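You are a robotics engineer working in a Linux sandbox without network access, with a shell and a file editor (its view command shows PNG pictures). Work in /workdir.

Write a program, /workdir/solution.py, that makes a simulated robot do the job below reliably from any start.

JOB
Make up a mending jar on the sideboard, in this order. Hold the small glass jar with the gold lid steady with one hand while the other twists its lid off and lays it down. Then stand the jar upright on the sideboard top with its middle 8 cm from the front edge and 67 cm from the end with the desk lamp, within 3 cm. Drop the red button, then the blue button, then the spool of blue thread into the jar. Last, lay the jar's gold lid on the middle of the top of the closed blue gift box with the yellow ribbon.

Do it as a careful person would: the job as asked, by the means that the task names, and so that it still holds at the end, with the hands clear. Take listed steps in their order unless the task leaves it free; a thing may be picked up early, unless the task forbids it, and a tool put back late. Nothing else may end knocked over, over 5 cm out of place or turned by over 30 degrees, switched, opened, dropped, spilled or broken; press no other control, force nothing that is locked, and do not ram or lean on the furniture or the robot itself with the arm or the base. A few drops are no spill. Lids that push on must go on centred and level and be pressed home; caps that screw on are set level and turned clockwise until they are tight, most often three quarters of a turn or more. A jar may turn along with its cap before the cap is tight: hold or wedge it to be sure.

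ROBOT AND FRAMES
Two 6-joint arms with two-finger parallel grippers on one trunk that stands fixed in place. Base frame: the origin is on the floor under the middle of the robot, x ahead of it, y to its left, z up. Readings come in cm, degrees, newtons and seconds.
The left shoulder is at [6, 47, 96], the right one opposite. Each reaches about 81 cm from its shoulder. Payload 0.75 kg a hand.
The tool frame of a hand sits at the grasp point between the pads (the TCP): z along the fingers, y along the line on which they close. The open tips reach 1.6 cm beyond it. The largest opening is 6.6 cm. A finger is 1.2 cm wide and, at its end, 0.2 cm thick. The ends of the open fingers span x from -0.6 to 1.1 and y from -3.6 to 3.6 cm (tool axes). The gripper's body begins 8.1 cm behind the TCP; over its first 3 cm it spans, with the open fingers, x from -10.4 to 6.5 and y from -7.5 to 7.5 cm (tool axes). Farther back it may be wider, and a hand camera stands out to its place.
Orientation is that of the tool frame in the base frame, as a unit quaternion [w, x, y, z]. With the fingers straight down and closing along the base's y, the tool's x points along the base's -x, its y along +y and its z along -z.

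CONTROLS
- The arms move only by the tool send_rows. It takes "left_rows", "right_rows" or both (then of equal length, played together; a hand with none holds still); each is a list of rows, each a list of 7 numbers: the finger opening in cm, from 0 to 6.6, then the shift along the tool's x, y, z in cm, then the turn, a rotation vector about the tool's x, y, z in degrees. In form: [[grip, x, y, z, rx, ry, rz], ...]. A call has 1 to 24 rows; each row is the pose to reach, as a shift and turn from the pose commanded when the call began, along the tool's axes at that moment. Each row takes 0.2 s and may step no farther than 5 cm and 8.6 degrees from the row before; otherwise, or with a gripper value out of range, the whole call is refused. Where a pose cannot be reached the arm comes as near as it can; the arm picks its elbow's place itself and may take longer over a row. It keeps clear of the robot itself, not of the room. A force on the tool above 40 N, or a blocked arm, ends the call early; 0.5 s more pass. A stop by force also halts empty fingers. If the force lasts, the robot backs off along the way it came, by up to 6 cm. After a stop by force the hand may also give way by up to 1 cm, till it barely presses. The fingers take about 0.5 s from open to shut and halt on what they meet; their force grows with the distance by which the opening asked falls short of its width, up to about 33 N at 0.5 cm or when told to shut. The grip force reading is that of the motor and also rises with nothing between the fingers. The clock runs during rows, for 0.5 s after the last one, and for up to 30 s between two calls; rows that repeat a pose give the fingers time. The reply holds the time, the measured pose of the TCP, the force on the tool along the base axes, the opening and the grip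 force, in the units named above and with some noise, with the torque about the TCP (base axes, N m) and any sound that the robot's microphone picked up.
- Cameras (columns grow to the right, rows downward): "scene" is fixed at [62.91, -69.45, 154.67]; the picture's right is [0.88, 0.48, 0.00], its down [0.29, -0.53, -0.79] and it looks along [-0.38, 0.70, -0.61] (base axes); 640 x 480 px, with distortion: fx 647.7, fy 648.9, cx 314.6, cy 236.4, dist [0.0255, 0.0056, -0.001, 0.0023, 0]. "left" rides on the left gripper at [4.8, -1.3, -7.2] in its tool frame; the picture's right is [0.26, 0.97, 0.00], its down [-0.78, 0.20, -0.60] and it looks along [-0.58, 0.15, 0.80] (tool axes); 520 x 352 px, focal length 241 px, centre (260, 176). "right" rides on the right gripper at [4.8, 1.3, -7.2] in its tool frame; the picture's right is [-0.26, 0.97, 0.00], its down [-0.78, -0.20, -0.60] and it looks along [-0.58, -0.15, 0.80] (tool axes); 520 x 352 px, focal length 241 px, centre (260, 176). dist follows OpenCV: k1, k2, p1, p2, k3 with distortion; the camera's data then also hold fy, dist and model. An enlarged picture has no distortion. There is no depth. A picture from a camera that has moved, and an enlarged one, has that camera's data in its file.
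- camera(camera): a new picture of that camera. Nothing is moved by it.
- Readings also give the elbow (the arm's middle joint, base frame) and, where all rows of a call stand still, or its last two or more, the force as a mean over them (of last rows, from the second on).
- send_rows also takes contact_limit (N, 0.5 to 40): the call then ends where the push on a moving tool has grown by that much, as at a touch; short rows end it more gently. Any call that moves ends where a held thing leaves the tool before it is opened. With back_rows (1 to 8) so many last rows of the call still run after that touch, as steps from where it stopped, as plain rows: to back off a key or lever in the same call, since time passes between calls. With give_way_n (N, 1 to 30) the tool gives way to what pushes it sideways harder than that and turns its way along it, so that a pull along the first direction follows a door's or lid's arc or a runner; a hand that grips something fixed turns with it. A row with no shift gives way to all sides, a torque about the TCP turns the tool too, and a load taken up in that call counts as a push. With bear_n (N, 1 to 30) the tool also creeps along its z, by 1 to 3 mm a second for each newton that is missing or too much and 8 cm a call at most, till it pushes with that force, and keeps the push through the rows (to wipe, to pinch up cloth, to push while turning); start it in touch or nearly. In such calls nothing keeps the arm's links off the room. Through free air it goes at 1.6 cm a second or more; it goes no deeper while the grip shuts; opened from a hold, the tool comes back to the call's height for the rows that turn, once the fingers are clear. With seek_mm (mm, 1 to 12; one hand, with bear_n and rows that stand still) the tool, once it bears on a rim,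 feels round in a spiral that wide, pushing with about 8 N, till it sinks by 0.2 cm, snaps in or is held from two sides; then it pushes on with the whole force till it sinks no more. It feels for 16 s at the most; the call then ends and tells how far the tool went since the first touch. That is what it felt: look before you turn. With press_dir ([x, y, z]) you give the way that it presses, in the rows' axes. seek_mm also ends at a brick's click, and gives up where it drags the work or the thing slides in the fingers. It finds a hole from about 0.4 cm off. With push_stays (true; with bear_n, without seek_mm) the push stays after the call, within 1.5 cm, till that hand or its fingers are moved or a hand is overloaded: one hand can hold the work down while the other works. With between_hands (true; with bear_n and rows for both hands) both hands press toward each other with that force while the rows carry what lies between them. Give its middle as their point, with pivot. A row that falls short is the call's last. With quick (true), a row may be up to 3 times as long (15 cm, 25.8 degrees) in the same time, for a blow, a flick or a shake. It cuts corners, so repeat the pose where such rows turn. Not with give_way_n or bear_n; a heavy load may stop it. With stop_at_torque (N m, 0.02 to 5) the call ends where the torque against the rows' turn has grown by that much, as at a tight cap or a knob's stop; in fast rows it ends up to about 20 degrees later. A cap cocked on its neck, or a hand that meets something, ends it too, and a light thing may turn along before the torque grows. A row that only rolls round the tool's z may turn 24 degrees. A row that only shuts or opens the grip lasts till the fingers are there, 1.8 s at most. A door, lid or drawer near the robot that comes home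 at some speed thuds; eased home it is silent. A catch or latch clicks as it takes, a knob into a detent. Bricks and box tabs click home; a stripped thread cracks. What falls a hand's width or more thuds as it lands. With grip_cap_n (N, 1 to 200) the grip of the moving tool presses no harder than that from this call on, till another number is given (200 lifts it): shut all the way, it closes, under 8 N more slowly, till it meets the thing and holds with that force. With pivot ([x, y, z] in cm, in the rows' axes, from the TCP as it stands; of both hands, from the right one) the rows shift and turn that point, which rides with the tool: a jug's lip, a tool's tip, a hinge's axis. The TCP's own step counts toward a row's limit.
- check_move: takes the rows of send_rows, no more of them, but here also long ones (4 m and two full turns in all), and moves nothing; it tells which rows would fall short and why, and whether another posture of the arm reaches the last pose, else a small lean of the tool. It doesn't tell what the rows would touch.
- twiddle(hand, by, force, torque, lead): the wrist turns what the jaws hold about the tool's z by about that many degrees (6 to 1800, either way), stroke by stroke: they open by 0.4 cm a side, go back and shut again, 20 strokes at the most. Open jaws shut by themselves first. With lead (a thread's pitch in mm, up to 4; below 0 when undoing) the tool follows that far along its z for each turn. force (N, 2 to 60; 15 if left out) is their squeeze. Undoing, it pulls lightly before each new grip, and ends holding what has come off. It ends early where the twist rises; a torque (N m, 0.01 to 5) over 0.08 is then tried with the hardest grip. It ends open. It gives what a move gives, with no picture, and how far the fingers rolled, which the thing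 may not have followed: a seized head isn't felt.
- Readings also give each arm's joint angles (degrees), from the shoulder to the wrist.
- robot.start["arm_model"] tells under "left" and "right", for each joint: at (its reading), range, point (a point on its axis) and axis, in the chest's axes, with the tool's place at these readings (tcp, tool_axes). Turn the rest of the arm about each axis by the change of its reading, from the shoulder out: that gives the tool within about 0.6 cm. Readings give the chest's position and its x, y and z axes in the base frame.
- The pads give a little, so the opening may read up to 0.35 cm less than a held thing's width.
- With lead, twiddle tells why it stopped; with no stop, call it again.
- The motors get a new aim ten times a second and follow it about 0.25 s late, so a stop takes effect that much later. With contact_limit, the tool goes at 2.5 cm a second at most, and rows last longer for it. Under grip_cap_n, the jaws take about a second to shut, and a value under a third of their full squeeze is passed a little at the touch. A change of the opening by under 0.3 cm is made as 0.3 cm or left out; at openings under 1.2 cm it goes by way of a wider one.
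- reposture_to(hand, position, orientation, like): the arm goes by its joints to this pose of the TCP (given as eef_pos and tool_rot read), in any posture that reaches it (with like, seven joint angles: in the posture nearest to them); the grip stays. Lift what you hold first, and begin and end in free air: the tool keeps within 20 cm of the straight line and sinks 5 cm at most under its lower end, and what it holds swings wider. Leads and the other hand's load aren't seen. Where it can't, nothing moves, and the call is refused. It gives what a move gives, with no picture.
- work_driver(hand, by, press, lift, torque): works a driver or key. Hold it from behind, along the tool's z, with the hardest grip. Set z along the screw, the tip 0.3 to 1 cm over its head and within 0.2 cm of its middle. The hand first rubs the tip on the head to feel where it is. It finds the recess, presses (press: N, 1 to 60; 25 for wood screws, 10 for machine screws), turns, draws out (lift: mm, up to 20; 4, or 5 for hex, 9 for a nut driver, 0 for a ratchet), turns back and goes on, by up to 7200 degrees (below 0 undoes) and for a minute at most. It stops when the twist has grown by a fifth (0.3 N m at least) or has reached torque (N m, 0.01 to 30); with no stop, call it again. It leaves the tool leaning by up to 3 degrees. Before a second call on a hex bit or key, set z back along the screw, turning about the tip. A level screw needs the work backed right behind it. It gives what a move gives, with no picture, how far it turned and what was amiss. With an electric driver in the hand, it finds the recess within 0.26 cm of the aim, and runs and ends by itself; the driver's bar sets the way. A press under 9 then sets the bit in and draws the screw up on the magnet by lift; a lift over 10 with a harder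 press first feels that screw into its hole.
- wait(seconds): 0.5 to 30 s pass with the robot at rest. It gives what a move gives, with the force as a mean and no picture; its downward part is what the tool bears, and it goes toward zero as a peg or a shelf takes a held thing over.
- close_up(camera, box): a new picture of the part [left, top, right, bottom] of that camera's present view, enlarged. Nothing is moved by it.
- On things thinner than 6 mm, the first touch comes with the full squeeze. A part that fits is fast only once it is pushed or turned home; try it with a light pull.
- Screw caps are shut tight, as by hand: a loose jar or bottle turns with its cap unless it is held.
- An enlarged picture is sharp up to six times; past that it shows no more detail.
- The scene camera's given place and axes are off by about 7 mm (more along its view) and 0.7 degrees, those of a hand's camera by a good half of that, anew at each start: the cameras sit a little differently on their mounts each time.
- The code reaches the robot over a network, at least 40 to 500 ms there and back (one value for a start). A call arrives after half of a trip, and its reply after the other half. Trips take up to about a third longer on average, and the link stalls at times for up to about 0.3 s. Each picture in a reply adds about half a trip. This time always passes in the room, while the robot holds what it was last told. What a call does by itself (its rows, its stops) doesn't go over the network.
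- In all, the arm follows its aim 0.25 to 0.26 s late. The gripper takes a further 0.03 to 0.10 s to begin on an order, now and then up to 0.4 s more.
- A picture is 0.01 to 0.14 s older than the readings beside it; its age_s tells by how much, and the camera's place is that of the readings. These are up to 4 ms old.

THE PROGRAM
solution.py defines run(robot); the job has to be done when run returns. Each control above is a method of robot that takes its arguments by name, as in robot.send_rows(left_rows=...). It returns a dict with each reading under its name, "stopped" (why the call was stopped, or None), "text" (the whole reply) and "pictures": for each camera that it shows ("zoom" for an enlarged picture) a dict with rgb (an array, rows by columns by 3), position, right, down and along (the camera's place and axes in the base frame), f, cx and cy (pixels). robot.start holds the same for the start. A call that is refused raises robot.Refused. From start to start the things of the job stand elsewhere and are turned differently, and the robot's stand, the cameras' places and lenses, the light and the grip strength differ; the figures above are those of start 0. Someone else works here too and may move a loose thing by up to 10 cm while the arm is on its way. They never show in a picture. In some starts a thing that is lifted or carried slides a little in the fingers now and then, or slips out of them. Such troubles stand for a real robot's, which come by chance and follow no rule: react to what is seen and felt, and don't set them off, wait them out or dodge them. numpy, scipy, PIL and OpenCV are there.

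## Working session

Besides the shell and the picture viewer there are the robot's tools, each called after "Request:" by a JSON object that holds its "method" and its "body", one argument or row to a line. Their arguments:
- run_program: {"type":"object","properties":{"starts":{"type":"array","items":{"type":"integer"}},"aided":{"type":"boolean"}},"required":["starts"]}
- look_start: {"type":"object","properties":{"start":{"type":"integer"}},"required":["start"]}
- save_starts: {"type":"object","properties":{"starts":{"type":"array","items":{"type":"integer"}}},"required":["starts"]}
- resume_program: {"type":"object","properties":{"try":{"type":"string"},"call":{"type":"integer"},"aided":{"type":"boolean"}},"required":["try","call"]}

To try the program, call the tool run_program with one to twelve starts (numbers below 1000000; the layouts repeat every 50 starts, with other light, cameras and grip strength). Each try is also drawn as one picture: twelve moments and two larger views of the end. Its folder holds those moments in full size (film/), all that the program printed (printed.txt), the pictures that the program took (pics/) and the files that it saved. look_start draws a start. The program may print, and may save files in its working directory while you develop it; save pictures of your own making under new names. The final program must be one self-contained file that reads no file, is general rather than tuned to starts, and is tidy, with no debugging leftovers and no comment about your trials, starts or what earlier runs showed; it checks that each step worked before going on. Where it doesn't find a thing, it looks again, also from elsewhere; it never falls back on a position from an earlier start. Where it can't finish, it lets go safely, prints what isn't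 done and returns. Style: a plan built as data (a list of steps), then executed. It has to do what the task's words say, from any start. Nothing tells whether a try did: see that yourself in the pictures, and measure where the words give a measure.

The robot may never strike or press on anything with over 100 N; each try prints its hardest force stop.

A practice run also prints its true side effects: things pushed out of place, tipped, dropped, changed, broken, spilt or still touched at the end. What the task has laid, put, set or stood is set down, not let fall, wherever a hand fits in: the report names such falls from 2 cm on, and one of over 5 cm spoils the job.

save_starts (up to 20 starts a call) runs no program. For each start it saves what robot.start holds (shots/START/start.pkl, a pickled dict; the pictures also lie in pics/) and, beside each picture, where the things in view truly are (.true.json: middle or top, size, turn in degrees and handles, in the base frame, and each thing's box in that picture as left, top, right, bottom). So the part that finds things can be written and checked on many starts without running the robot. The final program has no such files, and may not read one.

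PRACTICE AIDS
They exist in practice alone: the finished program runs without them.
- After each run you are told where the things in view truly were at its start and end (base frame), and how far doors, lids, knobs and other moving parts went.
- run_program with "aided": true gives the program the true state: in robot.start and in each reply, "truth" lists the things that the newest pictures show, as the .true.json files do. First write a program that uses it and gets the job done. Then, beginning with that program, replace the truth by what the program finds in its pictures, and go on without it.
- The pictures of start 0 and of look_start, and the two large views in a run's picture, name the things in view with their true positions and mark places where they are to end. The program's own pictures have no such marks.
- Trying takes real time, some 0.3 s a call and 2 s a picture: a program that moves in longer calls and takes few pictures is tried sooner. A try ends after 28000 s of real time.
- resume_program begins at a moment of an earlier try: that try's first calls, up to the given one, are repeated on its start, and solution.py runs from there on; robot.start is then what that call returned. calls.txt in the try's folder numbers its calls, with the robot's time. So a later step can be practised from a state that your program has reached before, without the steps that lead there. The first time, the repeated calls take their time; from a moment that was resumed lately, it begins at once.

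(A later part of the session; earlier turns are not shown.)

```bash
cd /workdir; cat src/p5_survey.py src/p6_job.py
```

```text
# ---------------------------------------------------------------- the survey

# Where each hand looks in the survey: the spot from the gift box, and its heading, lean and roll.
SURVEY = {
    "left": [((-8, 30), 45, 25, 0), ((10, -3), -40, 10, 60), ((6, -6), 0, 5, -35),
             ((-6, -10), 40, 25, 0), ((-2, -16), -30, 15, 30), ((-8, -22), 0, 25, 0)],
    "right": [((-6, -22), -40, 20, 0), ((-4, -8), 0, 30, 0), ((-8, -12), 30, 25, 35),
              ((2, -12), -15, 30, -35), ((-8, -20), 0, 5, 0)],
}
SURVEY_HEIGHT = 108.0
MAP_STEP = 0.25
LANDMARKS = {"gift box": TOP_Z, "closed jar": TOP_Z + BOW_H, "red button": TOP_Z, "spool": TOP_Z}


def roughly_calibrate(views, things):
    """Correct the arms and cameras so that the things' middles agree in all views."""
    changes = {name: np.zeros(6) for name in things}
    for reach, tolerance in ((9, 4), (3, 1)):
        sightings = []
        for view in views:
            for name, pose in things.items():
                shape = SHAPES[name]
                place, score = search([view], shape, pose[:3, 3] + changes[name][:3], reach)
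                if score > 0.6:
                    sightings.append((view, name, view.project(place + shape.middle)))

        def misfits():
            cameras = {view: view.pose for view in views}
            return np.ravel([view.project(things[name][:3, 3] + changes[name][:3]
                                          + SHAPES[name].middle, cameras[view]) - pixel
                             for view, name, pixel in sightings]) / 3

        owners = list(dict.fromkeys(view.owner for view in views))
        adjust([owner.errors[0] for owner in owners]
               + [(change, (3, 3, 0, 0, 0, 0)) for change in changes.values()], misfits, tolerance)
    return {name: moved(pose, changes[name]) for name, pose in things.items()}


def finely_calibrate(views, things, finger_misfits):
    """Correct the arms and cameras so that the things' outlines agree in all views."""
    changes = {name: np.zeros(6) for name in things}
    unknowns = [(change, (2, 2, 0.3 * (name == "closed jar"), 0, 0, 10 * (name == "gift box")))
                for name, change in changes.items()]
    for owner in dict.fromkeys(view.owner for view in views):
        unknowns += owner.errors

    def misfits():
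        cameras = {view: view.pose for view in views}
        poses = {name: moved(pose, changes[name]) for name, pose in things.items()}
        return np.concatenate([outline.misfit(poses[name], cameras[outline.view]) / 2
                               for name, outline in outlines] + [each() for each in finger_misfits])

    for reach, tolerance in ((0.9, 1.5), (0.5, 0.7), (0.3, 0.4)):
        outlines = [(name, trace(view, SHAPES[name], moved(pose, changes[name]), reach))
                    for name, pose in things.items() for view in views]
        outlines = [(name, outline) for name, outline in outlines if outline.share > 0.2]
        adjust(unknowns, misfits, tolerance)
    return {name: moved(pose, changes[name]) for name, pose in things.items()}


def top_view(views, frame, xs, ys, image_of, hiders=()):
    """Each view's image spread out on the sideboard top over a grid; NaN where it is not seen."""
    points = carry(frame, grid(xs, ys, 0))
    layers = []
    for view in views:
        pixels = view.project(points)
        clear = cv2.erode(view.clear(hiders), np.ones((5, 5)), borderValue=0)
        layers.append(np.where(sample(clear, pixels) > 0.99, sample(image_of(view), pixels), np.nan))
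    return np.array(layers)


def find_border(views, frame, xs, ys, yaws):
    """The line across a frame's x at which the wooden top begins, and how clear it is.

    The line is given as that frame, turned by one of `yaws` and moved onto the line.
    """
    step = xs[1] - xs[0]
    inward = round(1.0 / step)
    best = 0.0, frame
    for yaw in yaws:
        turned = frame @ pose_of(axes=about_z(yaw))
        light = top_view(views, turned, xs, ys, lambda view: np.log(view.smooth[..., 1] + 0.03))
        wood = top_view(views, turned, xs, ys, lambda view: view.colours["wood"])
        change = np.minimum(np.abs(np.gradient(light, step, axis=1)), 0.6)
        seen = np.isfinite(change) & (np.roll(wood, -inward, axis=1) > 0.5)
        strength = np.where(seen, change, 0).sum((0, 2)) / (seen.sum((0, 2)) + len(ys))
        strength = np.convolve(strength, np.hanning(inward + 2) / np.hanning(inward + 2).sum(), "same")
        if strength.max() > best[0]:
            best = strength.max(), turned @ pose_of((xs[strength.argmax()], 0, 0))
    return best[1], best[0]


def find_corner(views, inside):
    """The frame at the top's front corner by the lamp: x toward the back, y away from the top."""
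    front, clear = find_border(views, pose_of(inside), np.arange(-40, -6, 0.2), np.arange(-40, 40, 2.0),
                               np.arange(-10, 10.1, 1.0))
    front, clear = find_border(views, front, np.arange(-2, 3, 0.1), np.arange(-40, 40, 1.0),
                               np.arange(-1, 1.1, 0.25))
    end, also = find_border(views, front @ pose_of(axes=about_z(-90)), np.arange(-90, -15, 0.1),
                            np.arange(1, 25, 0.5), [0])
    return end @ pose_of(axes=about_z(90)), min(clear, also)


def bare_map(views, corner, hiders):
    """Places on the top, in the corner's frame, and how surely each has been seen to be bare."""
    xs, ys = np.arange(-2, 44, MAP_STEP), np.arange(-140, 0, MAP_STEP)
    layers = top_view(views, corner, xs, ys, lambda view: view.colours["bare"], hiders)
    barest = np.sort(np.nan_to_num(layers), axis=0)[-3:].sum(0)
    return grid(xs, ys, 0), (barest / np.clip(np.isfinite(layers).sum(0), 1, 3)).astype(np.float32)


def find_footprint(places, bare, depth, width, sides):
    """The middle of a covered patch of that size with bare wood before it and at its `sides`."""
    rows, columns, rim = (round(size / MAP_STEP) for size in (depth, width, 1.5))
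    pattern = np.zeros((rows + 2 * rim, columns + 2 * rim), np.float32)
    pattern[rim:-rim, rim:-rim] = -2.0 / (rows * columns)
    pattern[:rim, rim:-rim] = 1.0 / (rim * columns)
    for side in sides:
        pattern[rim:-rim, slice(-rim, None) if side > 0 else slice(rim)] = 1.0 / (rim * rows * len(sides))
    score = cv2.filter2D(bare, -1, pattern, borderType=cv2.BORDER_CONSTANT) / 2
    score[places[..., 0] + depth / 2 > TOP_DEPTH] = 0
    return places[np.unravel_index(score.argmax(), score.shape)], score.max()


# ---------------------------------------------------------------- what the robot knows and can do

class Workplace:
    """The robot, and what it has seen of the sideboard."""

    def __init__(self, robot):
        self.robot = robot
        self.left, self.right = Arm(robot, "left", self.lose), Arm(robot, "right", self.lose)
        self.left.other, self.right.other = self.right, self.left
        self.scene = FixedCamera()
        self.things = {}  # by name, the pose of the middle of its foot
        self.astray = {}  # by name, where a thing was when it got lost
        self.places = self.bare = None  # the map of the top

    @property
    def arms(self):
        return self.left, self.right

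    def lose(self, name, place):
        self.things.pop(name, None)
        self.astray[name] = place

    def look(self, owner):
        name = "scene" if owner is self.scene else owner.side
        if owner is not self.scene:
            owner.rest()
        return View(self.robot.camera(camera=name)["pictures"][name], owner)

    def standing(self, but=None):
        """The solids of all that stands about, but for one thing."""
        if "corner" not in self.things:
            return [ROBOT_PLATE, Solid(np.eye(4), (22, -90, 0), (90, 90, TOP_Z + 22))]
        return [ROBOT_PLATE] + [solid for name, pose in self.things.items() if name != but
                                for solid in solids_of(name, pose)]

    def ways(self, arm, target):
        """Ways to a pose, as lists of joint angles, from the most direct to the highest."""
        start, end = arm.true_joints, arm.posture(target)
        if end is None:
            return

        def across(first, last):
            pose = arm.forward(last)
            straight = arm.line(first, pose, 2.0)
            if straight and np.abs(np.diff([first] + straight + [last], axis=0)).max() < 9:
                if gap(arm.forward(first), pose)[0] < 40:
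                    yield straight
            yield arm.arc(first, last)

        yield from across(start, end)
        low = min(arm.pose[2, 3], target[2, 3])
        for back, rise in sorted(product((0, 6, 12), (0, 1.5, 3, 5, 8, 12, 17, 23, 30)), key=sum)[1:]:
            high = [arm.drawn_in(shifted(pose, UP * max(min(low + rise, 118) - pose[2, 3], 0)), 57.5)
                    for pose in (backed(arm.pose, back), target)]
            up, down = arm.line(start, high[0], 2.0), arm.line(end, high[1], 2.0)
            if up and down:
                yield from (up + way + down[-2::-1] + [end] for way in across(up[-1], down[-1]))

    def room_along(self, arm, poses):
        """How much room the hand and its load have at each of these poses."""
        points = np.concatenate([hand_points(arm, max(arm.width, arm.grip))]
                                + [solid.skin(1.8) for solid in load_solids(arm, np.eye(4))])
        solids = self.standing() + hand_solids(arm.other) + load_solids(arm.other, arm.other.pose)
        lowest = np.min([carry(pose, points)[:, 2] for pose in poses], axis=1)
        return np.minimum(clearance(poses, points, solids), lowest - TOP_Z)

    def lift(self, arm, start):
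        """Raise a hand a little from a pose: straight up, unless there is more room on a slant."""
        ways = np.concatenate([[2 * UP], ring(0.7, 2, 12), ring(1.6, 2, 12), ring(3, 2, 12), ring(4.5, 2, 12)])
        ways = np.array([way for way in ways if arm.posture(shifted(start, way), 2) is not None] or [0 * UP])
        shares = np.array([0.25, 0.5, 0.75, 1])
        rooms = self.room_along(arm, [shifted(start, share * way) for way in ways for share in shares])
        lack = np.maximum(1.5 * shares - rooms.reshape(-1, len(shares)), 0)
        best = np.argmin(np.sum(lack**2, axis=1) + 0.03 * norm(ways))
        D('lift', ways[best], lack[best])
        arm.settle(shifted(start, ways[best]), 0.7, within=0.5)

    def travel(self, arm, target):
        """Take a hand through free air to a pose."""
        options = []
        for way in self.ways(arm, target):
            poses = [arm.pose] + [arm.forward(joints) for joints in way]
            room = self.room_along(arm, poses)
            along = np.r_[0, np.cumsum([np.dot(gap(*pair), (1, 0.2)) for pair in zip(poses, poses[1:])])]
            wanted = np.minimum(room[0] + 0.1 * along, room[-1] + 0.1 * (along[-1] - along))
            spare = np.min(room - np.minimum(wanted, 1.8 if arm.holds else 2.5))
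            options.append((spare, way, room.min() - min(room[0], room[-1], 0.8)))
            if spare > -0.3:
                break
        spare, way, worst = max(options, key=lambda option: option[0], default=(0, None, -1))
        D('travel', arm.side, target[:3, 3], len(options), round(spare, 1), round(worst, 1), way and way[-1].round())
        if worst < -0.3:
            self.lift(arm, arm.pose)
            raise Trouble(f"the {arm.side} hand finds no free way")
        arm.follow(way)

    def park(self, arm):
        heading = 55 * arm.sign
        home = pose_of(arm.shoulder + about_z(heading) @ [18, 0, 18], pointing(heading, 0))
        if gap(arm.pose, home)[0] > 4:
            self.travel(arm, home)

    def view_of(self, arm, spot, swing, lean, roll, height=SURVEY_HEIGHT):
        """Take a hand's camera to where it sees a spot clear of the fingers, and look."""
        axes = pointing(arm.heading_to(spot) + swing, lean, roll)
        camera = pose_of(axes=axes) @ arm.camera
        sight = camera[:3, :3] @ [0, -0.33, 1]
        position = spot + sight * (height + camera[2, 3] - spot[2]) / sight[2] - camera[:3, 3]
        self.travel(arm, arm.drawn_in(pose_of(position, axes)))
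        return self.look(arm)

    def hiders(self, name):
        """The corners of things that could be taken for this one, or are held before it."""
        alike = ("gift box", "spool") if name == "blue button" else ()
        poses = {other: self.things[other] for other in alike if other in self.things}
        poses.update({arm.holds: arm.pose @ arm.held_at for arm in self.arms if arm.holds not in (None, name)})
        return [carry(pose, np.concatenate(SHAPES[other].parts)) for other, pose in poses.items()]

    def map_known_things(self):
        """Count the top as bare under what is known, so that the map shows only unknown things."""
        places = carry(self.things["corner"], self.places + 0.2 * UP)
        for name in set(self.things) - {"corner"}:
            self.bare[solids_of(name, self.things[name])[0].distance(places) < 1] = 1

    def look_round(self):
        """Pictures of the sideboard from many sides, and about where the gift box stands."""
        views = [View(self.robot.start["pictures"][name], owner)
                 for name, owner in (("left", self.left), ("right", self.right), ("scene", self.scene))]
        for arm in self.arms:
            out = (arm.pose[:3, 3] - arm.shoulder) * [1, 1, 0]
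            arm.move(shifted(arm.pose, out * (16 / norm(out) - 1) + UP), 3)
            self.park(arm)
        views.append(self.look(self.scene))
        ahead = np.array([45.0, 0.0, TOP_Z])
        place, score = search(views[2:], SHAPES["gift box"], ahead, 45)
        middle = place if score > 0.5 else ahead
        for arm in self.arms:
            for spot, *posture in SURVEY[arm.side]:
                views.append(self.view_of(arm, middle + (*spot, 0), *posture))
            self.park(arm)
        return views, middle

    def find_things(self, views, middle):
        """Find the things of the job, and from them how far the arms and cameras are off."""
        finger_misfits = [find_mount([view for view in views if view.owner is arm]) for arm in self.arms]
        landmarks = {}
        for name, height in LANDMARKS.items():
            for some in ([view for view in views if not view.on_hand], views):
                place, score = search(some, SHAPES[name], np.r_[middle[:2], height], 45)
                if score > 0.6:
                    landmarks[name] = pose_of(place)
                    break
        if "gift box" not in landmarks:
            raise Trouble("the gift box is nowhere to be seen")
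        self.things, self.astray = roughly_calibrate(views, landmarks), {}
        for name in (*LANDMARKS, "blue button"):
            level = np.r_[middle[:2], LANDMARKS.get(name, TOP_Z)]
            place, score = search(views, SHAPES[name], level, 45, self.hiders(name))
            D(name, place, round(score, 1))
            if score > 1.2:
                self.things[name] = pose_of(place)
            elif name != "gift box":
                self.lose(name, middle)
        self.things = finely_calibrate(views, self.things, finger_misfits)
        D('calib', self.left.offsets, self.left.mount, self.right.offsets, self.right.mount)

    def map_top(self, views):
        """Find the top's corner, which parts of the top are bare, and the big things on it."""
        corner, clear = find_corner(views, self.things["gift box"][:3, 3])
        if clear < 0.1:
            raise Trouble("the sideboard's edges are not to be seen")
        hiders = [carry(pose, block(solid.low, solid.high))
                  for name, pose in self.things.items() for solid in solids_of(name, pose)]
        self.things["corner"] = corner
        self.places, self.bare = bare_map(views, corner, hiders)
        self.map_known_things()
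        for name, size, sides in (("cash box", (16.2, 24.2), (-1, 1)), ("till", (33, 34), (1,))):
            place, score = find_footprint(self.places, self.bare, *size, sides)
            D(name, score)
            if score > 0.45:
                self.things[name] = corner @ pose_of(place)
                self.map_known_things()
        if "cash box" in self.things:
            self.things["cash box"], _ = fit(views, SHAPES["cash box"], self.things["cash box"],
                                             (1, 1, 0, 0, 0, 2), 1.5)
        D({name: (pose[:3, 3], turn_of(pose)[2].round(1)) for name, pose in self.things.items()}, clear)
```

```bash
cd /workdir; cat src/p7_hands.py
```

```text
# ---------------------------------------------------------------- keeping track of things

BUTTONS = ("red button", "blue button")
SMALL_THINGS = (*BUTTONS, "spool")
SURE, UNSURE = 0.5, 0.25  # shares of an outline that have to be found


def upright(pose):
    return pose[2, 2] > 0.95


def rests(name):
    """The poses in which a thing can come to rest, over the origin."""
    radius, height = CYLINDERS.get(name, (0, 0))
    poses = [np.eye(4)]
    if height > 1:
        lying = pose_of((-SHAPES[name].middle[2], 0, radius), about_y(90))
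        poses += [pose_of(axes=about_z(yaw)) @ lying for yaw in range(0, 360, 15)]
    return poses


class Watch(Workplace):
    """Knowing where things are, and finding them again."""

    def holder(self, name):
        return next((arm for arm in self.arms if arm.holds == name), None)

    @property
    def free_arms(self):
        return [arm for arm in self.arms if not arm.holds]

    def where(self, name):
        """The pose of a thing, held or not; one that got lost is looked for first."""
        arm = self.holder(name)
        if arm:
            return arm.pose @ arm.held_at
        if name in self.astray:
            self.hunt(name)
        return self.things[name]

    def refit(self, views, name, pose):
        """A thing's pose fitted to its outline from a pose close by, and how well it fits."""
        rise = 0.4 if self.holder(name) else 0.2 * (pose[2, 3] > TOP_Z + BOW_H - 1)
        swing = 10 * (name == "gift box" or not upright(pose))
        return fit(views, SHAPES[name], pose, (0.6, 0.6, rise, 0, 0, swing), 0.7, self.hiders(name))

    def spot(self, view, name):
        """A thing's pose in a picture, at its known place or wherever it has been moved nearby."""
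        known = self.where(name)
        pose, support = self.refit([view], name, known)
        if support < SURE and not self.holder(name):
            place, score = search([view], SHAPES[name], known[:3, 3], 13, self.hiders(name), known[:3, :3])
            if score > 0.55:
                found = self.refit([view], name, pose_of(place, known[:3, :3]))
                pose, support = found if found[1] > support + 0.1 else (pose, support)
        return pose, support

    def observe(self, view, name):
        """The pose of a thing that has to show in this picture."""
        holder, (pose, support) = self.holder(name), self.spot(view, name)
        D('spot', name, pose[:3, 3], pose[:3, 3] - self.where(name)[:3, 3], round(support, 2), TRUTH(name))
        if support < UNSURE:
            if not holder:
                self.lose(name, pose[:3, 3])
            raise Trouble(f"the {name} is not where it was")
        if not holder:
            self.things[name] = pose
        elif gap(pose, self.where(name))[0] > 1.2:
            holder.held_at = inverse(holder.pose) @ pose
        return pose

    def notice_moves(self, *views):
        """Take in which things these pictures, or the scene camera, show at new places; returns them."""
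        views, moves = (*views, self.look(self.scene)), []
        for name in [name for name in self.things if name in SHAPES and name != "cash box"]:
            pose, support = max((self.spot(view, name) for view in views), key=lambda each: each[1])
            if support > SURE and gap(pose, self.things[name])[0] > 1.3:
                D('MOVED', name, pose[:3, 3], self.things[name][:3, 3], TRUTH(name))
                self.things[name] = pose
                moves.append(name)
        return moves

    def check_grasp(self, view):
        """See how the held thing sits in the fingers; it may have slid or tipped."""
        arm, shape = view.owner, SHAPES[view.owner.holds]
        leeway = (0.5, 0.1, 0.4, 0, 8.0 * (shape.height > 1), 0)
        sinking = np.arange(0.7, 0.55 * shape.height, 0.7)[:, None] * view.tool[2, :3] * [-1, 0, -1]
        slides = [(0, 0, 0), (0.6, 0, 0), (-0.6, 0, 0), (0, 0, -0.5), *sinking]
        pose, support = fit([view], shape, view.tool @ arm.held_at, leeway, 0.2, frame=view.tool)
        for slid in slides:
            found = fit([view], shape, view.tool @ shifted(arm.held_at, slid), leeway, 0.7, frame=view.tool)
            pose, support = found if found[1] > support + 0.08 else (pose, support)
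            if support > SURE:
                break
        D('grasp', arm.holds, (inverse(view.tool) @ pose)[:3, 3] - arm.held_at[:3, 3], gap(pose, view.tool @ arm.held_at)[1].round(1), round(support, 2), pose[:3, 3], TRUTH(arm.holds))
        if support > UNSURE:
            arm.held_at = inverse(view.tool) @ pose

    def glances(self, place):
        """Pictures of a place from one side after another, by the free hands."""
        for arm in sorted(self.free_arms, key=lambda arm: norm(place - arm.shoulder)):
            arm.grip = OPEN
            if not arm.other.holds:
                self.park(arm.other)
            for swing, lean, roll in ((0, 0, 0), (35, 20, 0), (-40, 10, 60)):
                with suppress(Trouble):
                    yield self.view_of(arm, place, arm.sign * swing, lean, arm.sign * roll, TOP_Z + 26)

    def hunt(self, name):
        """Find a thing that has fallen or been moved, whichever way up it is."""
        last = np.r_[self.astray[name][:2], TOP_Z]
        for arm in self.free_arms:
            self.park(arm)
        overview = self.look(self.scene)
        for aside in (0, -22, 22):
            place, views = last + (0, aside, 0), [overview]
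            glances = self.glances(place)
            while more := list(islice(glances, 3)):
                views += more
                pose = self.recognise(views, name, place)
                if pose is not None:
                    self.things[name] = pose
                    del self.astray[name]
                    return
        raise Trouble(f"the {name} is nowhere to be seen")

    def recognise(self, views, name, middle):
        """The pose of a thing at rest near a place, on the top or on another thing; None if none shows."""
        shape, hiders, solids = SHAPES[name], self.hiders(name), self.standing()
        guesses = []
        for level, rest in product(TOP_Z + np.array([0, CASH_H, GIFT_H, BOW_H]), rests(name)):
            axes, foot = rest[:3, :3], rest[:3, 3]
            place, score = search(views, shape, np.r_[middle[:2], level] + foot, 24, hiders, axes)
            under = np.r_[(place - foot)[:2], level]
            if level == TOP_Z or abs(min(solid.distance(under) for solid in solids)) < 1:
                guesses.append((score, pose_of(place, axes)))
        rated = []
        for score, guess in sorted(guesses, key=lambda each: -each[0])[:6]:
            pose, _ = self.refit(views, name, guess)
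            outlines = [trace(view, shape, pose, 0.1, hiders) for view in views]
            rated.append((sum(outline.support(pose) for outline in outlines), pose))
            D('  guess', name, round(score, 2), pose[:3, 3], pose[:3, 2], round(rated[-1][0], 2))
        support, pose = max(rated, key=lambda each: each[0])
        D('recognise', name, pose[:3, 3], pose[:3, 2], round(support, 2), TRUTH(name))
        return pose if support > 0.9 else None


# ---------------------------------------------------------------- handling things

@dataclass
class Grip:
    """How a thing is taken: between which heights over its foot, and how the hand may stand."""
    low: float
    high: float
    width: float
    openings: tuple
    leans: tuple = tuple(range(-56, 57, 4))

    def poses(self, thing, lean, step):
        """Tool poses all round a thing, `step` degrees apart, with the pads' middle on its axis."""
        axes = pointing(0, lean)
        pad = PAD @ axes.T
        lowest = pad[:, 2].min()
        x, y, _ = pad[pad[:, 2] < lowest + self.high - self.low].mean(0)
        tool = pose_of((-x, -y, self.low - lowest), axes)
        return [spun(thing, heading) @ tool for heading in range(0, 360, step)]


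PAD = np.array([(TIP_X + side * (TIP_HALF + 0.28 * depth), 0, TIP_Z - depth)
                for depth in np.linspace(0, 2.2, 23) for side in np.linspace(-1, 1, 9)])
BUTTON_GRIP = Grip(0.0, BUTTON_H, 2 * BUTTON_R, (4.4, 3.6))
GRIPS = {"red button": BUTTON_GRIP, "blue button": BUTTON_GRIP,
         "spool": Grip(2.9, SPOOL_H, 2 * SPOOL_R, (4.4, 3.6)),
         "lid": Grip(0.3, LID_H, 2 * LID_R, (OPEN, 6.0)),
         "jar": Grip(2.8, 4.2, 2 * JAR_R, (OPEN,)),
         "closed jar": Grip(2.8, 4.2, 2 * JAR_R, (OPEN,))}
STEADYING_GRIP = Grip(1.6, 4.2, 2 * JAR_R, (OPEN,), leans=(-85,))
ENOUGH_ROOM, TIGHT, LEAST_ROOM = 1.6, 0.4, 0.1
AWKWARD = 1.4  # a cost above which an easier way is looked for
FAR_LOOK, NEAR_LOOK = 7.0, 2.5


@dataclass
class Stance:
    """A pose of a hand at a thing, and the direction in which the hand comes and goes."""
    arm: Arm
    pose: np.ndarray
    openings: tuple  # of the fingers, open and on the thing
    room: float = 0.0
    cost: float = 0.0
    way_out: np.ndarray = None

    @property
    def merit(self):
        return min(self.room, ENOUGH_ROOM) - self.cost

    def out(self, distance):
        return shifted(self.pose, distance * self.way_out)


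def room_of(stance):
    return stance.room if stance else -np.inf


def stances_at(arm, options, openings, solids, near=None, least_room=LEAST_ROOM):
    """Those of the (pose, cost) options that the hand reaches and has room at."""
    tips = finger_slices(openings[0])[:, 0].reshape(-1, 3)
    options = [(pose, cost + arm.strain(pose, near)) for pose, cost in options]
    options = [(pose, cost) for pose, cost in options
               if cost < np.inf and carry(pose, tips)[:, 2].min() > TOP_Z - 0.3]
    rooms = clearance([pose for pose, _ in options], hand_points(arm, *openings), solids) if options else []
    return [Stance(arm, pose, openings, room, cost)
            for (pose, cost), room in zip(options, rooms) if room > least_room]


def best_stance(stances, solids):
    """The best of these stances, given its best way out; None if none has a free one."""
    best = None
    for stance in sorted(stances, key=lambda each: -each.merit)[:150]:
        if best and best.merit >= stance.merit:
            break
        points, back = hand_points(stance.arm, stance.openings[0]), -stance.pose[:3, 2]
        ways = [(0, back), (0.05, UP), (0.02, back + UP), (0.15, back * [2.5, 2.5, 1])]
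        sideways = back[2] < 0.3  # such a hand has another one over it when it lets go
        for cost, way in ways[:1] if sideways and stance.arm.holds else ways:
            option = replace(stance, way_out=way / norm(way), cost=stance.cost + cost)
            poses = [option.out(distance) for distance in (0.7, 1.5, 2.5, 4, 5.5, FAR_LOOK)]
            option.room = min(stance.room, clearance(poses, points, solids).min())
            if (option.room > LEAST_ROOM and (best is None or option.merit > best.merit)
                    and stance.arm.strain(poses[-1]) < np.inf):
                best = option
    return best


def levelled(arm, goal):
    """The tool pose that has the held thing upright at a goal, turned as it is now."""
    axes = (arm.pose @ arm.held_at)[:3, :3]
    return pose_of(goal[:3, 3], turn(np.degrees(np.cross(axes[:, 2], UP))) @ axes) @ inverse(arm.held_at)


class Hands(Watch):
    """Picking things up and putting them down. Goals are (pose of the thing, cost) pairs."""

    def obstacles(self, name):
        """What a hand at a thing has to keep clear of; idle hands are got out of the way."""
        solids = self.standing(but=name)
        for arm in self.arms:
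            if arm.holds not in (None, name):
                solids += hand_solids(arm) + load_solids(arm, arm.pose)
        return solids

    def plan_grasp(self, name, goals, arms, start=None, grip=None, foreseen=()):
        """The best stance from which to take a thing and bring it to one of the goals, or None."""
        start, grip = self.where(name) if start is None else start, grip or GRIPS[name]
        there, giver = [*self.obstacles(name), *foreseen], self.holder(name)
        here = there + (hand_solids(giver) if giver else [])
        stances = []
        for arm, lean in product(arms, grip.leans):
            options = [(pose, cost) for goal, cost in goals for pose in grip.poses(goal, lean, 20)]
            ends = stances_at(arm, options, grip.openings[-1:], there)
            if ends:
                end = max(ends, key=lambda each: each.merit)
                onward = ENOUGH_ROOM - end.merit + 0.004 * abs(lean)
                for narrower, opening in enumerate(grip.openings):
                    options = [(pose, onward + 0.2 * narrower) for pose in grip.poses(start, lean, 5)]
                    stances += stances_at(arm, options, (opening, grip.width), here, arm.posture(end.pose))
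        return best_stance(stances, here)

    def plan_release(self, arm, goals, opening):
        """The best stance that has the held thing at one of the goals, or None."""
        solids, tool = self.obstacles(arm.holds), inverse(arm.held_at)
        options = [(spun(goal, heading) @ tool, cost) for goal, cost in goals for heading in range(0, 360, 10)]
        return best_stance(stances_at(arm, options, (opening,), solids, arm.true_joints), solids)

    def free_spots(self, name, keep_off, spacing=1.0):
        """Goals on the bare top with room for a thing, away from a point, the best first."""
        places = self.places[::4, ::4].reshape(-1, 3)
        room = cv2.distanceTransform((self.bare > 0.5).astype(np.uint8), cv2.DIST_L2, 5) * MAP_STEP
        room = np.minimum(room[::4, ::4].ravel(), np.minimum(places[:, 0], TOP_DEPTH - places[:, 0]) - 1.5)
        places = carry(self.things["corner"], places)
        for solid in self.standing(but=name):
            room = np.minimum(room, solid.distance(places + 0.2 * UP))
        room = np.minimum(room, norm((places - keep_off)[:, :2]) - JAR_R - 2) - CYLINDERS[name][0]
        costs = 0.3 * np.maximum(3 - room, 0) + 0.02 * norm(places - self.where(name)[:3, 3])
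        free, spots = room > 0.8, []
        for k in np.argsort(costs):
            if free[k]:
                spots.append((pose_of(places[k]), costs[k]))
                free &= norm(places - places[k]) > spacing
        return spots

    def plan_touch(self, name, off_middle=0):
        """The best stance with the shut fingertips on top of a button, or None."""
        solids, top = self.obstacles(name), self.where(name)[:3, 3] + BUTTON_H * UP + off_middle
        tips, chance = finger_slices(0)[:, 0].reshape(-1, 3), np.random.default_rng(0)

        def onto_button(pose):
            corners = carry(pose, tips)
            off = corners[corners[:, 2].argmin()] - top
            return shifted(pose, off * [1, 1, 0] * 0.3 / max(norm(off[:2]), 0.3) - off)

        poses = [pose_of(top, pointing(*posture))
                 for posture in product(range(0, 360, 12), range(5, 60, 10), range(0, 360, 20))]
        for spread in (1, 0.6, 0.3, 0.3, 0):
            options = [(onto_button(pose), 0) for pose in poses]
            stances = [stance for arm in self.free_arms
                       for stance in stances_at(arm, options, (0,), solids, least_room=-3)]
            poses = [moved(stance.pose, spread * change * np.array([0.4, 0.4, 0, 7, 7, 7]))
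                     for stance in sorted(stances, key=lambda each: -each.merit)[:20]
                     for change in [0, *chance.normal(size=(24, 6))]]
        return best_stance(stances, solids)

    def can_drag(self, stance, name, shift):
        """Whether a button, and the hand on it, have room all along a shift."""
        solids, steps = self.obstacles(name), np.linspace(0.2, 1, 9)[:, None] * shift
        poses = [shifted(stance.pose, step) for step in steps]
        way = self.where(name)[:3, 3] + steps + BUTTON_H * UP
        return (all(stance.arm.strain(pose) < np.inf for pose in poses)
                and all(solid.distance(way).min() > BUTTON_R + 0.2 for solid in solids)
                and clearance(poses, hand_points(stance.arm, 0), solids).min() > min(stance.room, 1) - 0.2)

    def drag(self, stance, name, shift):
        """Slide a button over the top under the shut fingertips."""
        arm, seen = stance.arm, self.close_in(stance, name)
        arm.touch_down(stance.pose)
        pressed = shifted(arm.pose, -0.6 * UP)
        arm.follow(arm.line(arm.solve(pressed), shifted(pressed, shift), 0.5) or [])
        D('dragged', arm.pose[:3, 3] - pressed[:3, 3], shift, stance.room, stance.pose[2, :3])
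        self.things[name] = shifted(seen, (arm.pose - pressed)[:3, 3] * [1, 1, 0])
        self.let_go(arm, 0, stance.way_out)
        self.observe(self.look(arm), name)

    def close_in(self, stance, name):
        """Bring the hand close to a thing, moving the stance to where its camera sees the thing."""
        arm, planned = stance.arm, self.where(name)
        if not arm.other.holds:
            self.park(arm.other)
        arm.grip = stance.openings[0]
        self.travel(arm, stance.out(FAR_LOOK))
        seen = planned
        for distance in (FAR_LOOK, NEAR_LOOK):
            arm.settle(stance.out(distance), within=0.12 * distance)
            view = self.look(arm)
            try:
                before, seen = seen, self.observe(view, name)
                if gap(seen, planned)[0] > 1.5:
                    raise Trouble(f"the {name} has been moved")
                if distance == FAR_LOOK and (moves := self.notice_moves(view)):
                    raise Trouble(f"the {moves[0]} has been moved")
            except Trouble:
                arm.move(stance.out(FAR_LOOK))
                raise
            stance.pose = seen @ inverse(before) @ stance.pose
        return seen

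    def pick(self, stance, name):
        """Take a thing from where it stands, or from the other hand; returns the hand that has it."""
        D('pick', name, stance and (stance.arm.side, stance.pose[:3, 3], np.degrees(np.arccos(-stance.pose[2, 2])).round(), stance.openings[0], round(stance.room, 1), round(stance.cost, 2), stance.way_out))
        arm, giver, seen = stance.arm, self.holder(name), self.close_in(stance, name)
        if name in BUTTONS:
            arm.touch_down(stance.pose)
        else:
            arm.settle(stance.pose, 0.7)
        held_at = inverse(arm.pose) @ seen
        held_at[1, 3] = 0
        width = arm.set_grip(0)
        D('width', width, arm.pose[:3, 3] - stance.pose[:3, 3])
        if not -0.6 < width - stance.openings[-1] < 0.3:
            self.let_go(arm, stance.openings[0], stance.way_out)
            raise Trouble(f"the fingers have missed the {name}")
        self.things.pop(name, None)
        arm.holds, arm.held_at, arm.held_width = name, held_at, width
        if giver:
            self.let_go(giver, OPEN, -giver.pose[:3, 2])
            self.park(giver)
        else:
            self.lift(arm, stance.pose)
        self.check_grasp(self.look(arm))
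        return arm

    def let_go(self, arm, opening, way_out):
        arm.holds = None
        arm.set_grip(opening)
        start = arm.pose
        arm.move(shifted(start, NEAR_LOOK * way_out), 0.8)
        arm.move(arm.drawn_in(shifted(start, FAR_LOOK * way_out), 58))

    def hover(self, arm, goals, opening, height):
        """Bring the held thing over the best of the goals; returns the stance and that goal's pose."""
        stance = self.plan_release(arm, goals, opening)
        D('release', arm.holds, stance and (stance.pose[:3, 3], round(stance.room, 1), round(stance.cost, 2), stance.way_out))
        if stance is None:
            raise Trouble(f"the {arm.side} hand cannot bring the {arm.holds} where it has to go")
        if not arm.other.holds:
            self.park(arm.other)
        self.travel(arm, shifted(stance.pose, height * UP))
        arm.settle(shifted(stance.pose, height * UP), within=0.4)
        return stance, stance.pose @ arm.held_at

    def set_down(self, arm, goals):
        """Set the held thing down at the best of the goals."""
        name = arm.holds
        opening = min(GRIPS[name].width + 1.2, OPEN)
        stance, goal = self.hover(arm, goals, opening, 2.0)
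        view = self.look(arm)
        self.check_grasp(view)
        if moves := self.notice_moves(view):
            raise Trouble(f"the {moves[0]} has been moved")
        arm.touch_down(levelled(arm, goal))
        self.things[name] = pose_of(np.r_[self.where(name)[:2, 3], goal[2, 3]])
        self.let_go(arm, opening, stance.way_out)
        self.observe(self.look(arm), name)
```

```bash
cd /workdir; cat src/p8_plan.py; cat dev/x_slip.py dev/x_a.py; cat dev/build.sh
```

```text
# ---------------------------------------------------------------- the job

JAR_FROM_FRONT, JAR_FROM_END, JAR_TOLERANCE = 8.0, 67.0, 3.0
STROKE, THREAD_RISE = 290, 0.5  # one twist of the wrist, and how far the lid rises in it


class Job(Hands):
    """The steps of the job. Each may be begun again after a trouble."""

    @property
    def jar_spot(self):
        return carry(self.things["corner"], (JAR_FROM_FRONT, -JAR_FROM_END, 0))

    @property
    def bow(self):
        return shifted(self.where("gift box"), BOW_H * UP)

    def twisting_pose(self, jar):
        """The right hand's pose on the lid of a closed jar, at the start of a stroke."""
        tilt = turn(np.degrees(np.cross(UP, jar[:3, 2])))
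        axes = tilt @ pointing(self.right.heading_to(jar[:3, 3]), 0, STROKE / 2)
        return pose_of(carry(jar, UP * (CLOSED_JAR_H - LID_H + 0.25 + TIP_Z)), axes)

    def stations(self):
        """Places low over the top at which the right hand can twist the lid, with their costs."""
        corner, options = self.things["corner"], []
        for depth in (6, 9, 12):
            for height in (11, 13, 15):
                for along in np.arange(0, 40, 2.0):
                    jar = corner @ pose_of((depth, -JAR_FROM_END - along, height))
                    if self.right.stretch(backed(self.twisting_pose(jar), 5)) < 56.5:
                        options.append((jar, 0.03 * along + 0.05 * height - 0.06 * depth))
                        break
        return options

    def survey(self):
        """Calibrate both arms and find the sideboard's corner and all that stands on the top."""
        views, middle = self.look_round()
        self.find_things(views, middle)
        self.map_top(views)
        for name in list(self.astray):
            self.hunt(name)

    def stands_at(self, name, place, tolerance):
        """Whether a thing stands upright on its own at a place."""
        pose = self.where(name)
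        return not self.holder(name) and upright(pose) and norm(pose[:3, 3] - place) < tolerance

    def over_jar(self, name, jar):
        """The goal from which a thing is let into a jar."""
        return [(shifted(jar, UP * (JAR_H + 1.6 - GRIPS[name].low)), 0)]

    def plan_ahead(self, name, goals, arms, start=None):
        """The best stance from which to take a thing while the jar stands on its spot, or None."""
        jar = [] if "jar" in name else solids_of("jar", pose_of(self.jar_spot))
        return self.plan_grasp(name, goals, arms, start, foreseen=jar)

    def free_small_things(self):
        """Move those of the small things that the jar would shut in once it stands on its spot."""
        for arm in self.arms:
            if arm.holds:
                self.put_aside(arm.holds)
        for name in SMALL_THINGS:
            goals = self.over_jar(name, pose_of(self.jar_spot))
            later = room_of(self.plan_ahead(name, goals, self.arms))
            D('ahead', name, round(later, 2))
            if later < 1.5 * TIGHT and room_of(self.plan_grasp(name, goals, self.arms)) > later + TIGHT:
                self.relay(name, goals, self.arms, np.inf)

    def fetch(self, name, goals, arms=None):
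        """Get a thing into a hand that can take it to a goal, by way of a handier spot if need be."""
        holder = self.holder(name)
        if holder in (arms or self.arms):
            if self.plan_release(holder, goals, GRIPS[name].openings[-1]):
                return holder
            self.put_aside(name)
        arms = arms or self.free_arms
        for moves_left in range(6, -1, -1):
            stance = self.plan_grasp(name, goals, arms)
            room, cost = room_of(stance), stance.cost if stance else np.inf
            if not moves_left or not (
                    name in BUTTONS and room < TIGHT and self.slide_clear(name, goals, room)
                    or name in self.things and cost > AWKWARD and self.relay(name, goals, arms, cost)):
                break
        if stance is None:
            raise Trouble(f"no hand can get at the {name}")
        return self.pick(stance, name)

    def handy_spots(self, name, goals, arms, spots):
        """Those of the spots from which one of these hands easily takes a thing to a goal."""
        for spot in islice(spots, 15):
            onward = self.plan_ahead(name, goals, arms, spot)
            if room_of(onward) > 2 * TIGHT and onward.cost < AWKWARD:
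                yield spot

    def slide_clear(self, name, goals, room):
        """Drag a button out of a place that leaves the open fingers only that much room."""
        stance, start = self.plan_touch(name), self.where(name)[:3, 3]
        D('touch plan', stance and (stance.arm.side, stance.pose[:3, 2], stance.room, stance.cost), room)
        if stance and stance.room > room + TIGHT:
            spots = sorted((spot for spot, _ in self.free_spots(name, self.jar_spot, 2)),
                           key=lambda spot: norm(spot[:3, 3] - start))[:60]
            spots = (spot for spot in spots if self.can_drag(stance, name, spot[:3, 3] - start))
            for spot in self.handy_spots(name, goals, self.free_arms, spots):
                shift = spot[:3, 3] - start
                behind = self.plan_touch(name, -0.6 * shift / norm(shift))  # the tips may slip
                self.drag(behind if behind and self.can_drag(behind, name, shift) else stance, name, shift)
                return True
        return False

    def relay(self, name, goals, arms, direct_cost):
        """Move a thing to a spot from which one of these hands can take it to a goal."""
        start = self.where(name)[:3, 3]
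        spots = [spot for spot, _ in self.free_spots(name, self.jar_spot, 3)
                 if any(arm.covers(spot[:3, 3]) for arm in arms)
                 and any(arm.covers(spot[:3, 3]) and arm.covers(start) for arm in self.free_arms)]
        spots.sort(key=lambda spot: max(norm(spot[:3, 3] - arm.shoulder) for arm in self.arms))
        for spot in self.handy_spots(name, goals, arms, spots):
            stance = self.plan_grasp(name, [(spot, 0)], self.free_arms)
            if stance and stance.cost < direct_cost - 0.3:
                self.set_down(self.pick(stance, name), [(spot, 0)])
                return True
        return False

    def jar_sits_well(self):
        """Whether the left hand has the closed jar by its body, squarely and clear of the lid."""
        hand = inverse(self.left.held_at)
        return self.left.holds == "closed jar" and hand[2, 3] < 3.5 and abs(hand[2, 2] + 0.1) < 0.22

    def hold_jar(self):
        """Take the closed jar from the side and hold it where the other hand gets at its lid."""
        name, stations, left = "closed jar", self.stations(), self.left
        if left.holds and not self.jar_sits_well():
            self.set_down(left, [(self.bow, 0)])
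        if not left.holds:
            stance = self.plan_grasp(name, stations, [left], grip=STEADYING_GRIP)
            if stance is None:
                self.hover(self.fetch(name, stations, [self.right]), stations, OPEN, 0)
                stance = self.plan_grasp(name, stations, [left], grip=STEADYING_GRIP)
            if stance is None:
                raise Trouble("the left hand cannot get at the jar")
            self.pick(stance, name)
        if self.jar_sits_well():
            self.hover(left, stations, OPEN, 0)
            self.check_grasp(self.look(left))
        if not self.jar_sits_well():
            raise Trouble("the jar has slid in the fingers")

    def twist_lid_off(self):
        left, right = self.left, self.right
        if self.holder("jar") or "jar" in self.things or "jar" in self.astray:
            return
        if not self.jar_sits_well():
            self.hold_jar()
        jar = self.where("closed jar")
        stance = Stance(right, self.twisting_pose(jar), (OPEN,), way_out=jar[:3, 2])
        jar = self.close_in(stance, "closed jar")
        try:
            right.settle(stance.pose, 0.7)
            lid_at = inverse(right.pose) @ jar @ pose_of(UP * (CLOSED_JAR_H - LID_H))
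            width = right.set_grip(0)
            if abs(width - 2 * LID_R) > 0.4:
                raise Trouble("the fingers have missed the lid")
            right.roll(-STROKE, THREAD_RISE)
            self.try_lid()
        except Trouble:
            self.let_go(right, OPEN, stance.way_out)
            raise
        left.holds = "jar"
        right.holds, right.held_at, right.held_width = "lid", lid_at, width
        right.settle(backed(right.pose, 2), within=0.5)
        self.check_grasp(self.look(right))

    def try_lid(self):
        """Pull lightly at the lid and feel whether the jar stays behind."""
        start, jar = self.right.pose, self.left.pose
        self.right.move(backed(start, 1.8), 0.3)
        D('apart', (self.right.pose - start)[2, 3], (self.left.pose - jar)[2, 3])
        if (self.right.pose - start)[2, 3] - (self.left.pose - jar)[2, 3] < 0.8:
            self.right.move(start, 0.5)
            raise Trouble("the lid is still on")

    def spare_spots(self, name, arms):
        """Goals on the top within reach of one of these hands, clear of where the jar is to stand."""
        return [(spot, cost) for spot, cost in self.free_spots(name, self.jar_spot, 1.5)
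                if any(arm.covers(spot[:3, 3]) for arm in arms)][:60]

    def put_aside(self, name):
        arm = self.holder(name) or self.fetch(name, self.spare_spots(name, self.free_arms)[:6])
        self.set_down(arm, self.spare_spots(name, [arm]))

    def lay_lid_down(self):
        left, right = self.left, self.right
        self.twist_lid_off()
        if right.holds:
            stance = self.plan_release(right, self.spare_spots("lid", [right]), OPEN)
            if left.holds and (stance is None or stance.room < 2 * TIGHT):
                right.move(right.drawn_in(shifted(right.pose, 3 * UP), 57.5))
                asides = [(pose_of(self.jar_spot + (0, 2, height)), 0.05 * height) for height in range(11, 24, 2)]
                self.hover(left, asides, OPEN, 0)
            self.put_aside("lid")
        self.where("lid")

    def stand_jar(self):
        spot = self.jar_spot
        if self.stands_at("jar", spot, JAR_TOLERANCE - 0.8):
            return
        loose = [name for name in (*SMALL_THINGS, "lid") if name in self.things]
        for name in loose:
            if norm((self.things[name][:3, 3] - spot)[:2]) < JAR_R + CYLINDERS[name][0] + 0.3:
                self.put_aside(name)
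        others = [solid for name in loose for solid in solids_of(name, self.things[name])]
        places = [spot, *(spot + ring(1.0, 0, 6))]
        rooms = [min([3.0] + [solid.distance(place) - JAR_R for solid in others]) for place in places]
        goals = [(pose_of(place), 0.4 * norm(place - spot) - 0.5 * room) for place, room in zip(places, rooms) if room > 0.2]
        self.set_down(self.fetch("jar", goals, [self.right] if self.left.holds else None), goals)
        if not self.stands_at("jar", spot, JAR_TOLERANCE - 0.8):
            raise Trouble("the jar is not on its spot")

    def shows_in_jar(self, view, name):
        """Whether a picture shows a thing's colour where it would lie in the jar."""
        heights = (4.0, 4.8, 5.6) if name == "spool" else (0.7, 1.2, 1.8)
        points = np.concatenate([ring(radius, z, 8) for radius in (0.5, 1.2) for z in heights])
        pixels = view.project(carry(self.observe(view, "jar"), points))
        share = sample(view.colours[SHAPES[name].colour], pixels).mean()
        D('in jar', name, round(share, 2))
        return share > (0.35 if name == "spool" else 0.15)

    def lies_in_jar(self, name, *views):
        """Whether a thing shows in the jar, in these pictures or in others taken from above."""
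        views = chain(views, islice(self.glances(self.where("jar")[:3, 3]), 3))
        return any(self.shows_in_jar(view, name) for view in views)

    def drop_in_jar(self, name):
        if name not in self.astray or not self.lies_in_jar(name):
            arm = self.release_over_jar(name)
            if not self.lies_in_jar(name, self.look(arm)):
                raise Trouble(f"the {name} does not show in the jar")
        self.stand_jar()
        del self.astray[name]

    def release_over_jar(self, name):
        """Hold a thing in the jar's mouth, as low as the fingers go, and let it go."""
        grip, before = GRIPS[name], self.where("jar")
        goals = self.over_jar(name, before)
        arm = self.fetch(name, goals)
        stance, _ = self.hover(arm, goals, grip.openings[-1], grip.low)
        view = self.look(arm)
        self.check_grasp(view)
        jar = self.observe(view, "jar")
        if gap(jar, before)[0] > 1.5:
            raise Trouble("the jar has been moved")
        target = levelled(arm, shifted(jar, UP * JAR_H))
        tips = carry(target, finger_slices(arm.width)[:, 0])[..., 2].min()
        arm.settle(shifted(target, 0.8 * UP), 0.7)
        arm.settle(shifted(target, UP * (jar[2, 3] + JAR_H + 0.4 - tips)), 0.7)
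        self.lose(name, jar[:3, 3])
        self.let_go(arm, grip.openings[-1] + 0.4, stance.way_out)
        return arm

    def lay_lid_on_box(self):
        self.notice_moves()
        goal = self.bow
        if not self.stands_at("lid", goal[:3, 3], 1.2):
            self.set_down(self.fetch("lid", [(goal, 0)]), [(goal, 0)])
        if not self.stands_at("lid", goal[:3, 3], 1.2):
            raise Trouble("the lid is not on the middle of the box")

    def withdraw(self):
        for arm in self.arms:
            self.park(arm)
        D(self.look(self.scene) and '')

    def take_stock(self):
        """After a trouble, see what the hands hold and how; a lid may have fallen back onto its jar."""
        for arm in self.arms:
            if arm.holds:
                view = self.look(arm)
                if arm.holds == "jar" and "lid" in self.astray:
                    top = carry(self.where("jar"), ring(1.5, CLOSED_JAR_H))
                    if sample(view.colours["gold or glare"], view.project(top)).mean() > 0.7:
                        arm.holds = "closed jar"
                        del self.astray["lid"]
                self.check_grasp(view)

    def give_up(self):
        """Set down what the hands still hold and draw them clear."""
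        for arm in (self.right, self.left) * 2:
            with suppress(Trouble, self.robot.Refused):
                if arm.holds:
                    self.set_down(arm, self.spare_spots(arm.holds, [arm]) + [(self.bow, 3)])
            with suppress(Trouble, self.robot.Refused):
                if not arm.holds:
                    self.park(arm)


PLAN = [
    ("survey the sideboard", Job.survey, ()),
    ("see that the small things can be got at", Job.free_small_things, ()),
    ("hold the jar steady", Job.hold_jar, ()),
    ("twist its lid off", Job.twist_lid_off, ()),
    ("lay the lid down", Job.lay_lid_down, ()),
    ("stand the jar on its spot", Job.stand_jar, ()),
    ("drop the red button into the jar", Job.drop_in_jar, ("red button",)),
    ("drop the blue button into the jar", Job.drop_in_jar, ("blue button",)),
    ("drop the spool into the jar", Job.drop_in_jar, ("spool",)),
    ("lay the lid on the gift box", Job.lay_lid_on_box, ()),
    ("draw the hands clear", Job.withdraw, ()),
]
ATTEMPTS = 5


def execute(job, plan):
    for done, (what, step, arguments) in enumerate(plan):
        for attempt in range(ATTEMPTS):
            try:
                D('==', what, SNAP(job, what))
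                if attempt:
                    job.take_stock()
                step(job, *arguments)
                break
            except (Trouble, job.robot.Refused) as trouble:
                print(f"{what}: {trouble}")
                D('TROUBLE', trouble, len(job.robot.log))
        else:
            job.give_up()
            print("Not done:", "; ".join(what for what, _, _ in plan[done:]))
            return


def run(robot):
    execute(Job(robot), PLAN)

# dev: loosen the fingers once for each name in SLIP_NAMES, somewhere on a carry
_plain_send = Arm.send
_slip = {}
def _send(self, aims):
    if not _slip:
        _slip.update(rng=np.random.default_rng(SLIP_SEED + int(abs(self.robot.start['left_eef_pos'][0] * 1000 + self.robot.start['right_eef_pos'][1] * 100))), todo=list(SLIP_NAMES))
    rng = _slip['rng']
    way = gap(self.forward(self.aim), self.forward(aims[-1]))[0]
    rising = self.forward(aims[-1])[2, 3] - self.forward(self.aim)[2, 3] > 1.5 and way < 5
    if self.holds in _slip['todo'] and not (self.other.holds == self.holds) and (rising and rng.random() < P_LIFT or way > 5 and len(aims) > 4 and rng.random() < P_CARRY):
        _slip['todo'].remove(self.holds)
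        k = int(rng.integers(1, len(aims))) if not rising else len(aims) - 1
        aims = aims[:k + 2]; aims = aims + [aims[-1]] * (k + 6 - len(aims))
        real, wide = self.robot, min(self.width + 0.55, OPEN)
        class P:
            def __getattr__(s, n): return getattr(real, n)
            def send_rows(s, **kw):
                for rows in kw.values():
                    for row in rows[k:k + 3]: row[0] = wide
                return real.send_rows(**kw)
        D('INJECT', self.holds, self.side, 'lift' if rising else 'carry', self.forward(aims[k])[:3, 3])
        self.robot = P()
        try: _plain_send(self, aims[-24:] if len(aims) <= 24 else aims[:24])
        finally: self.robot = real
        raise Trouble('injected stop')
    _plain_send(self, aims)
Arm.send = _send

SLIP_SEED, SLIP_NAMES, P_LIFT, P_CARRY = 1, ("red button", "blue button", "spool", "lid"), 0.3, 0.8
#!/bin/bash
# build.sh [final | extra files]  -> solution.py
cd /workdir
if [ "$1" = final ]; then cat src/p*.py | python3 dev/strip.py > solution.py; else cat src/p*.py "$@" dev/hook.py > solution.py; fi
python3 -m py_compile solution.py && wc -l solution.py
```

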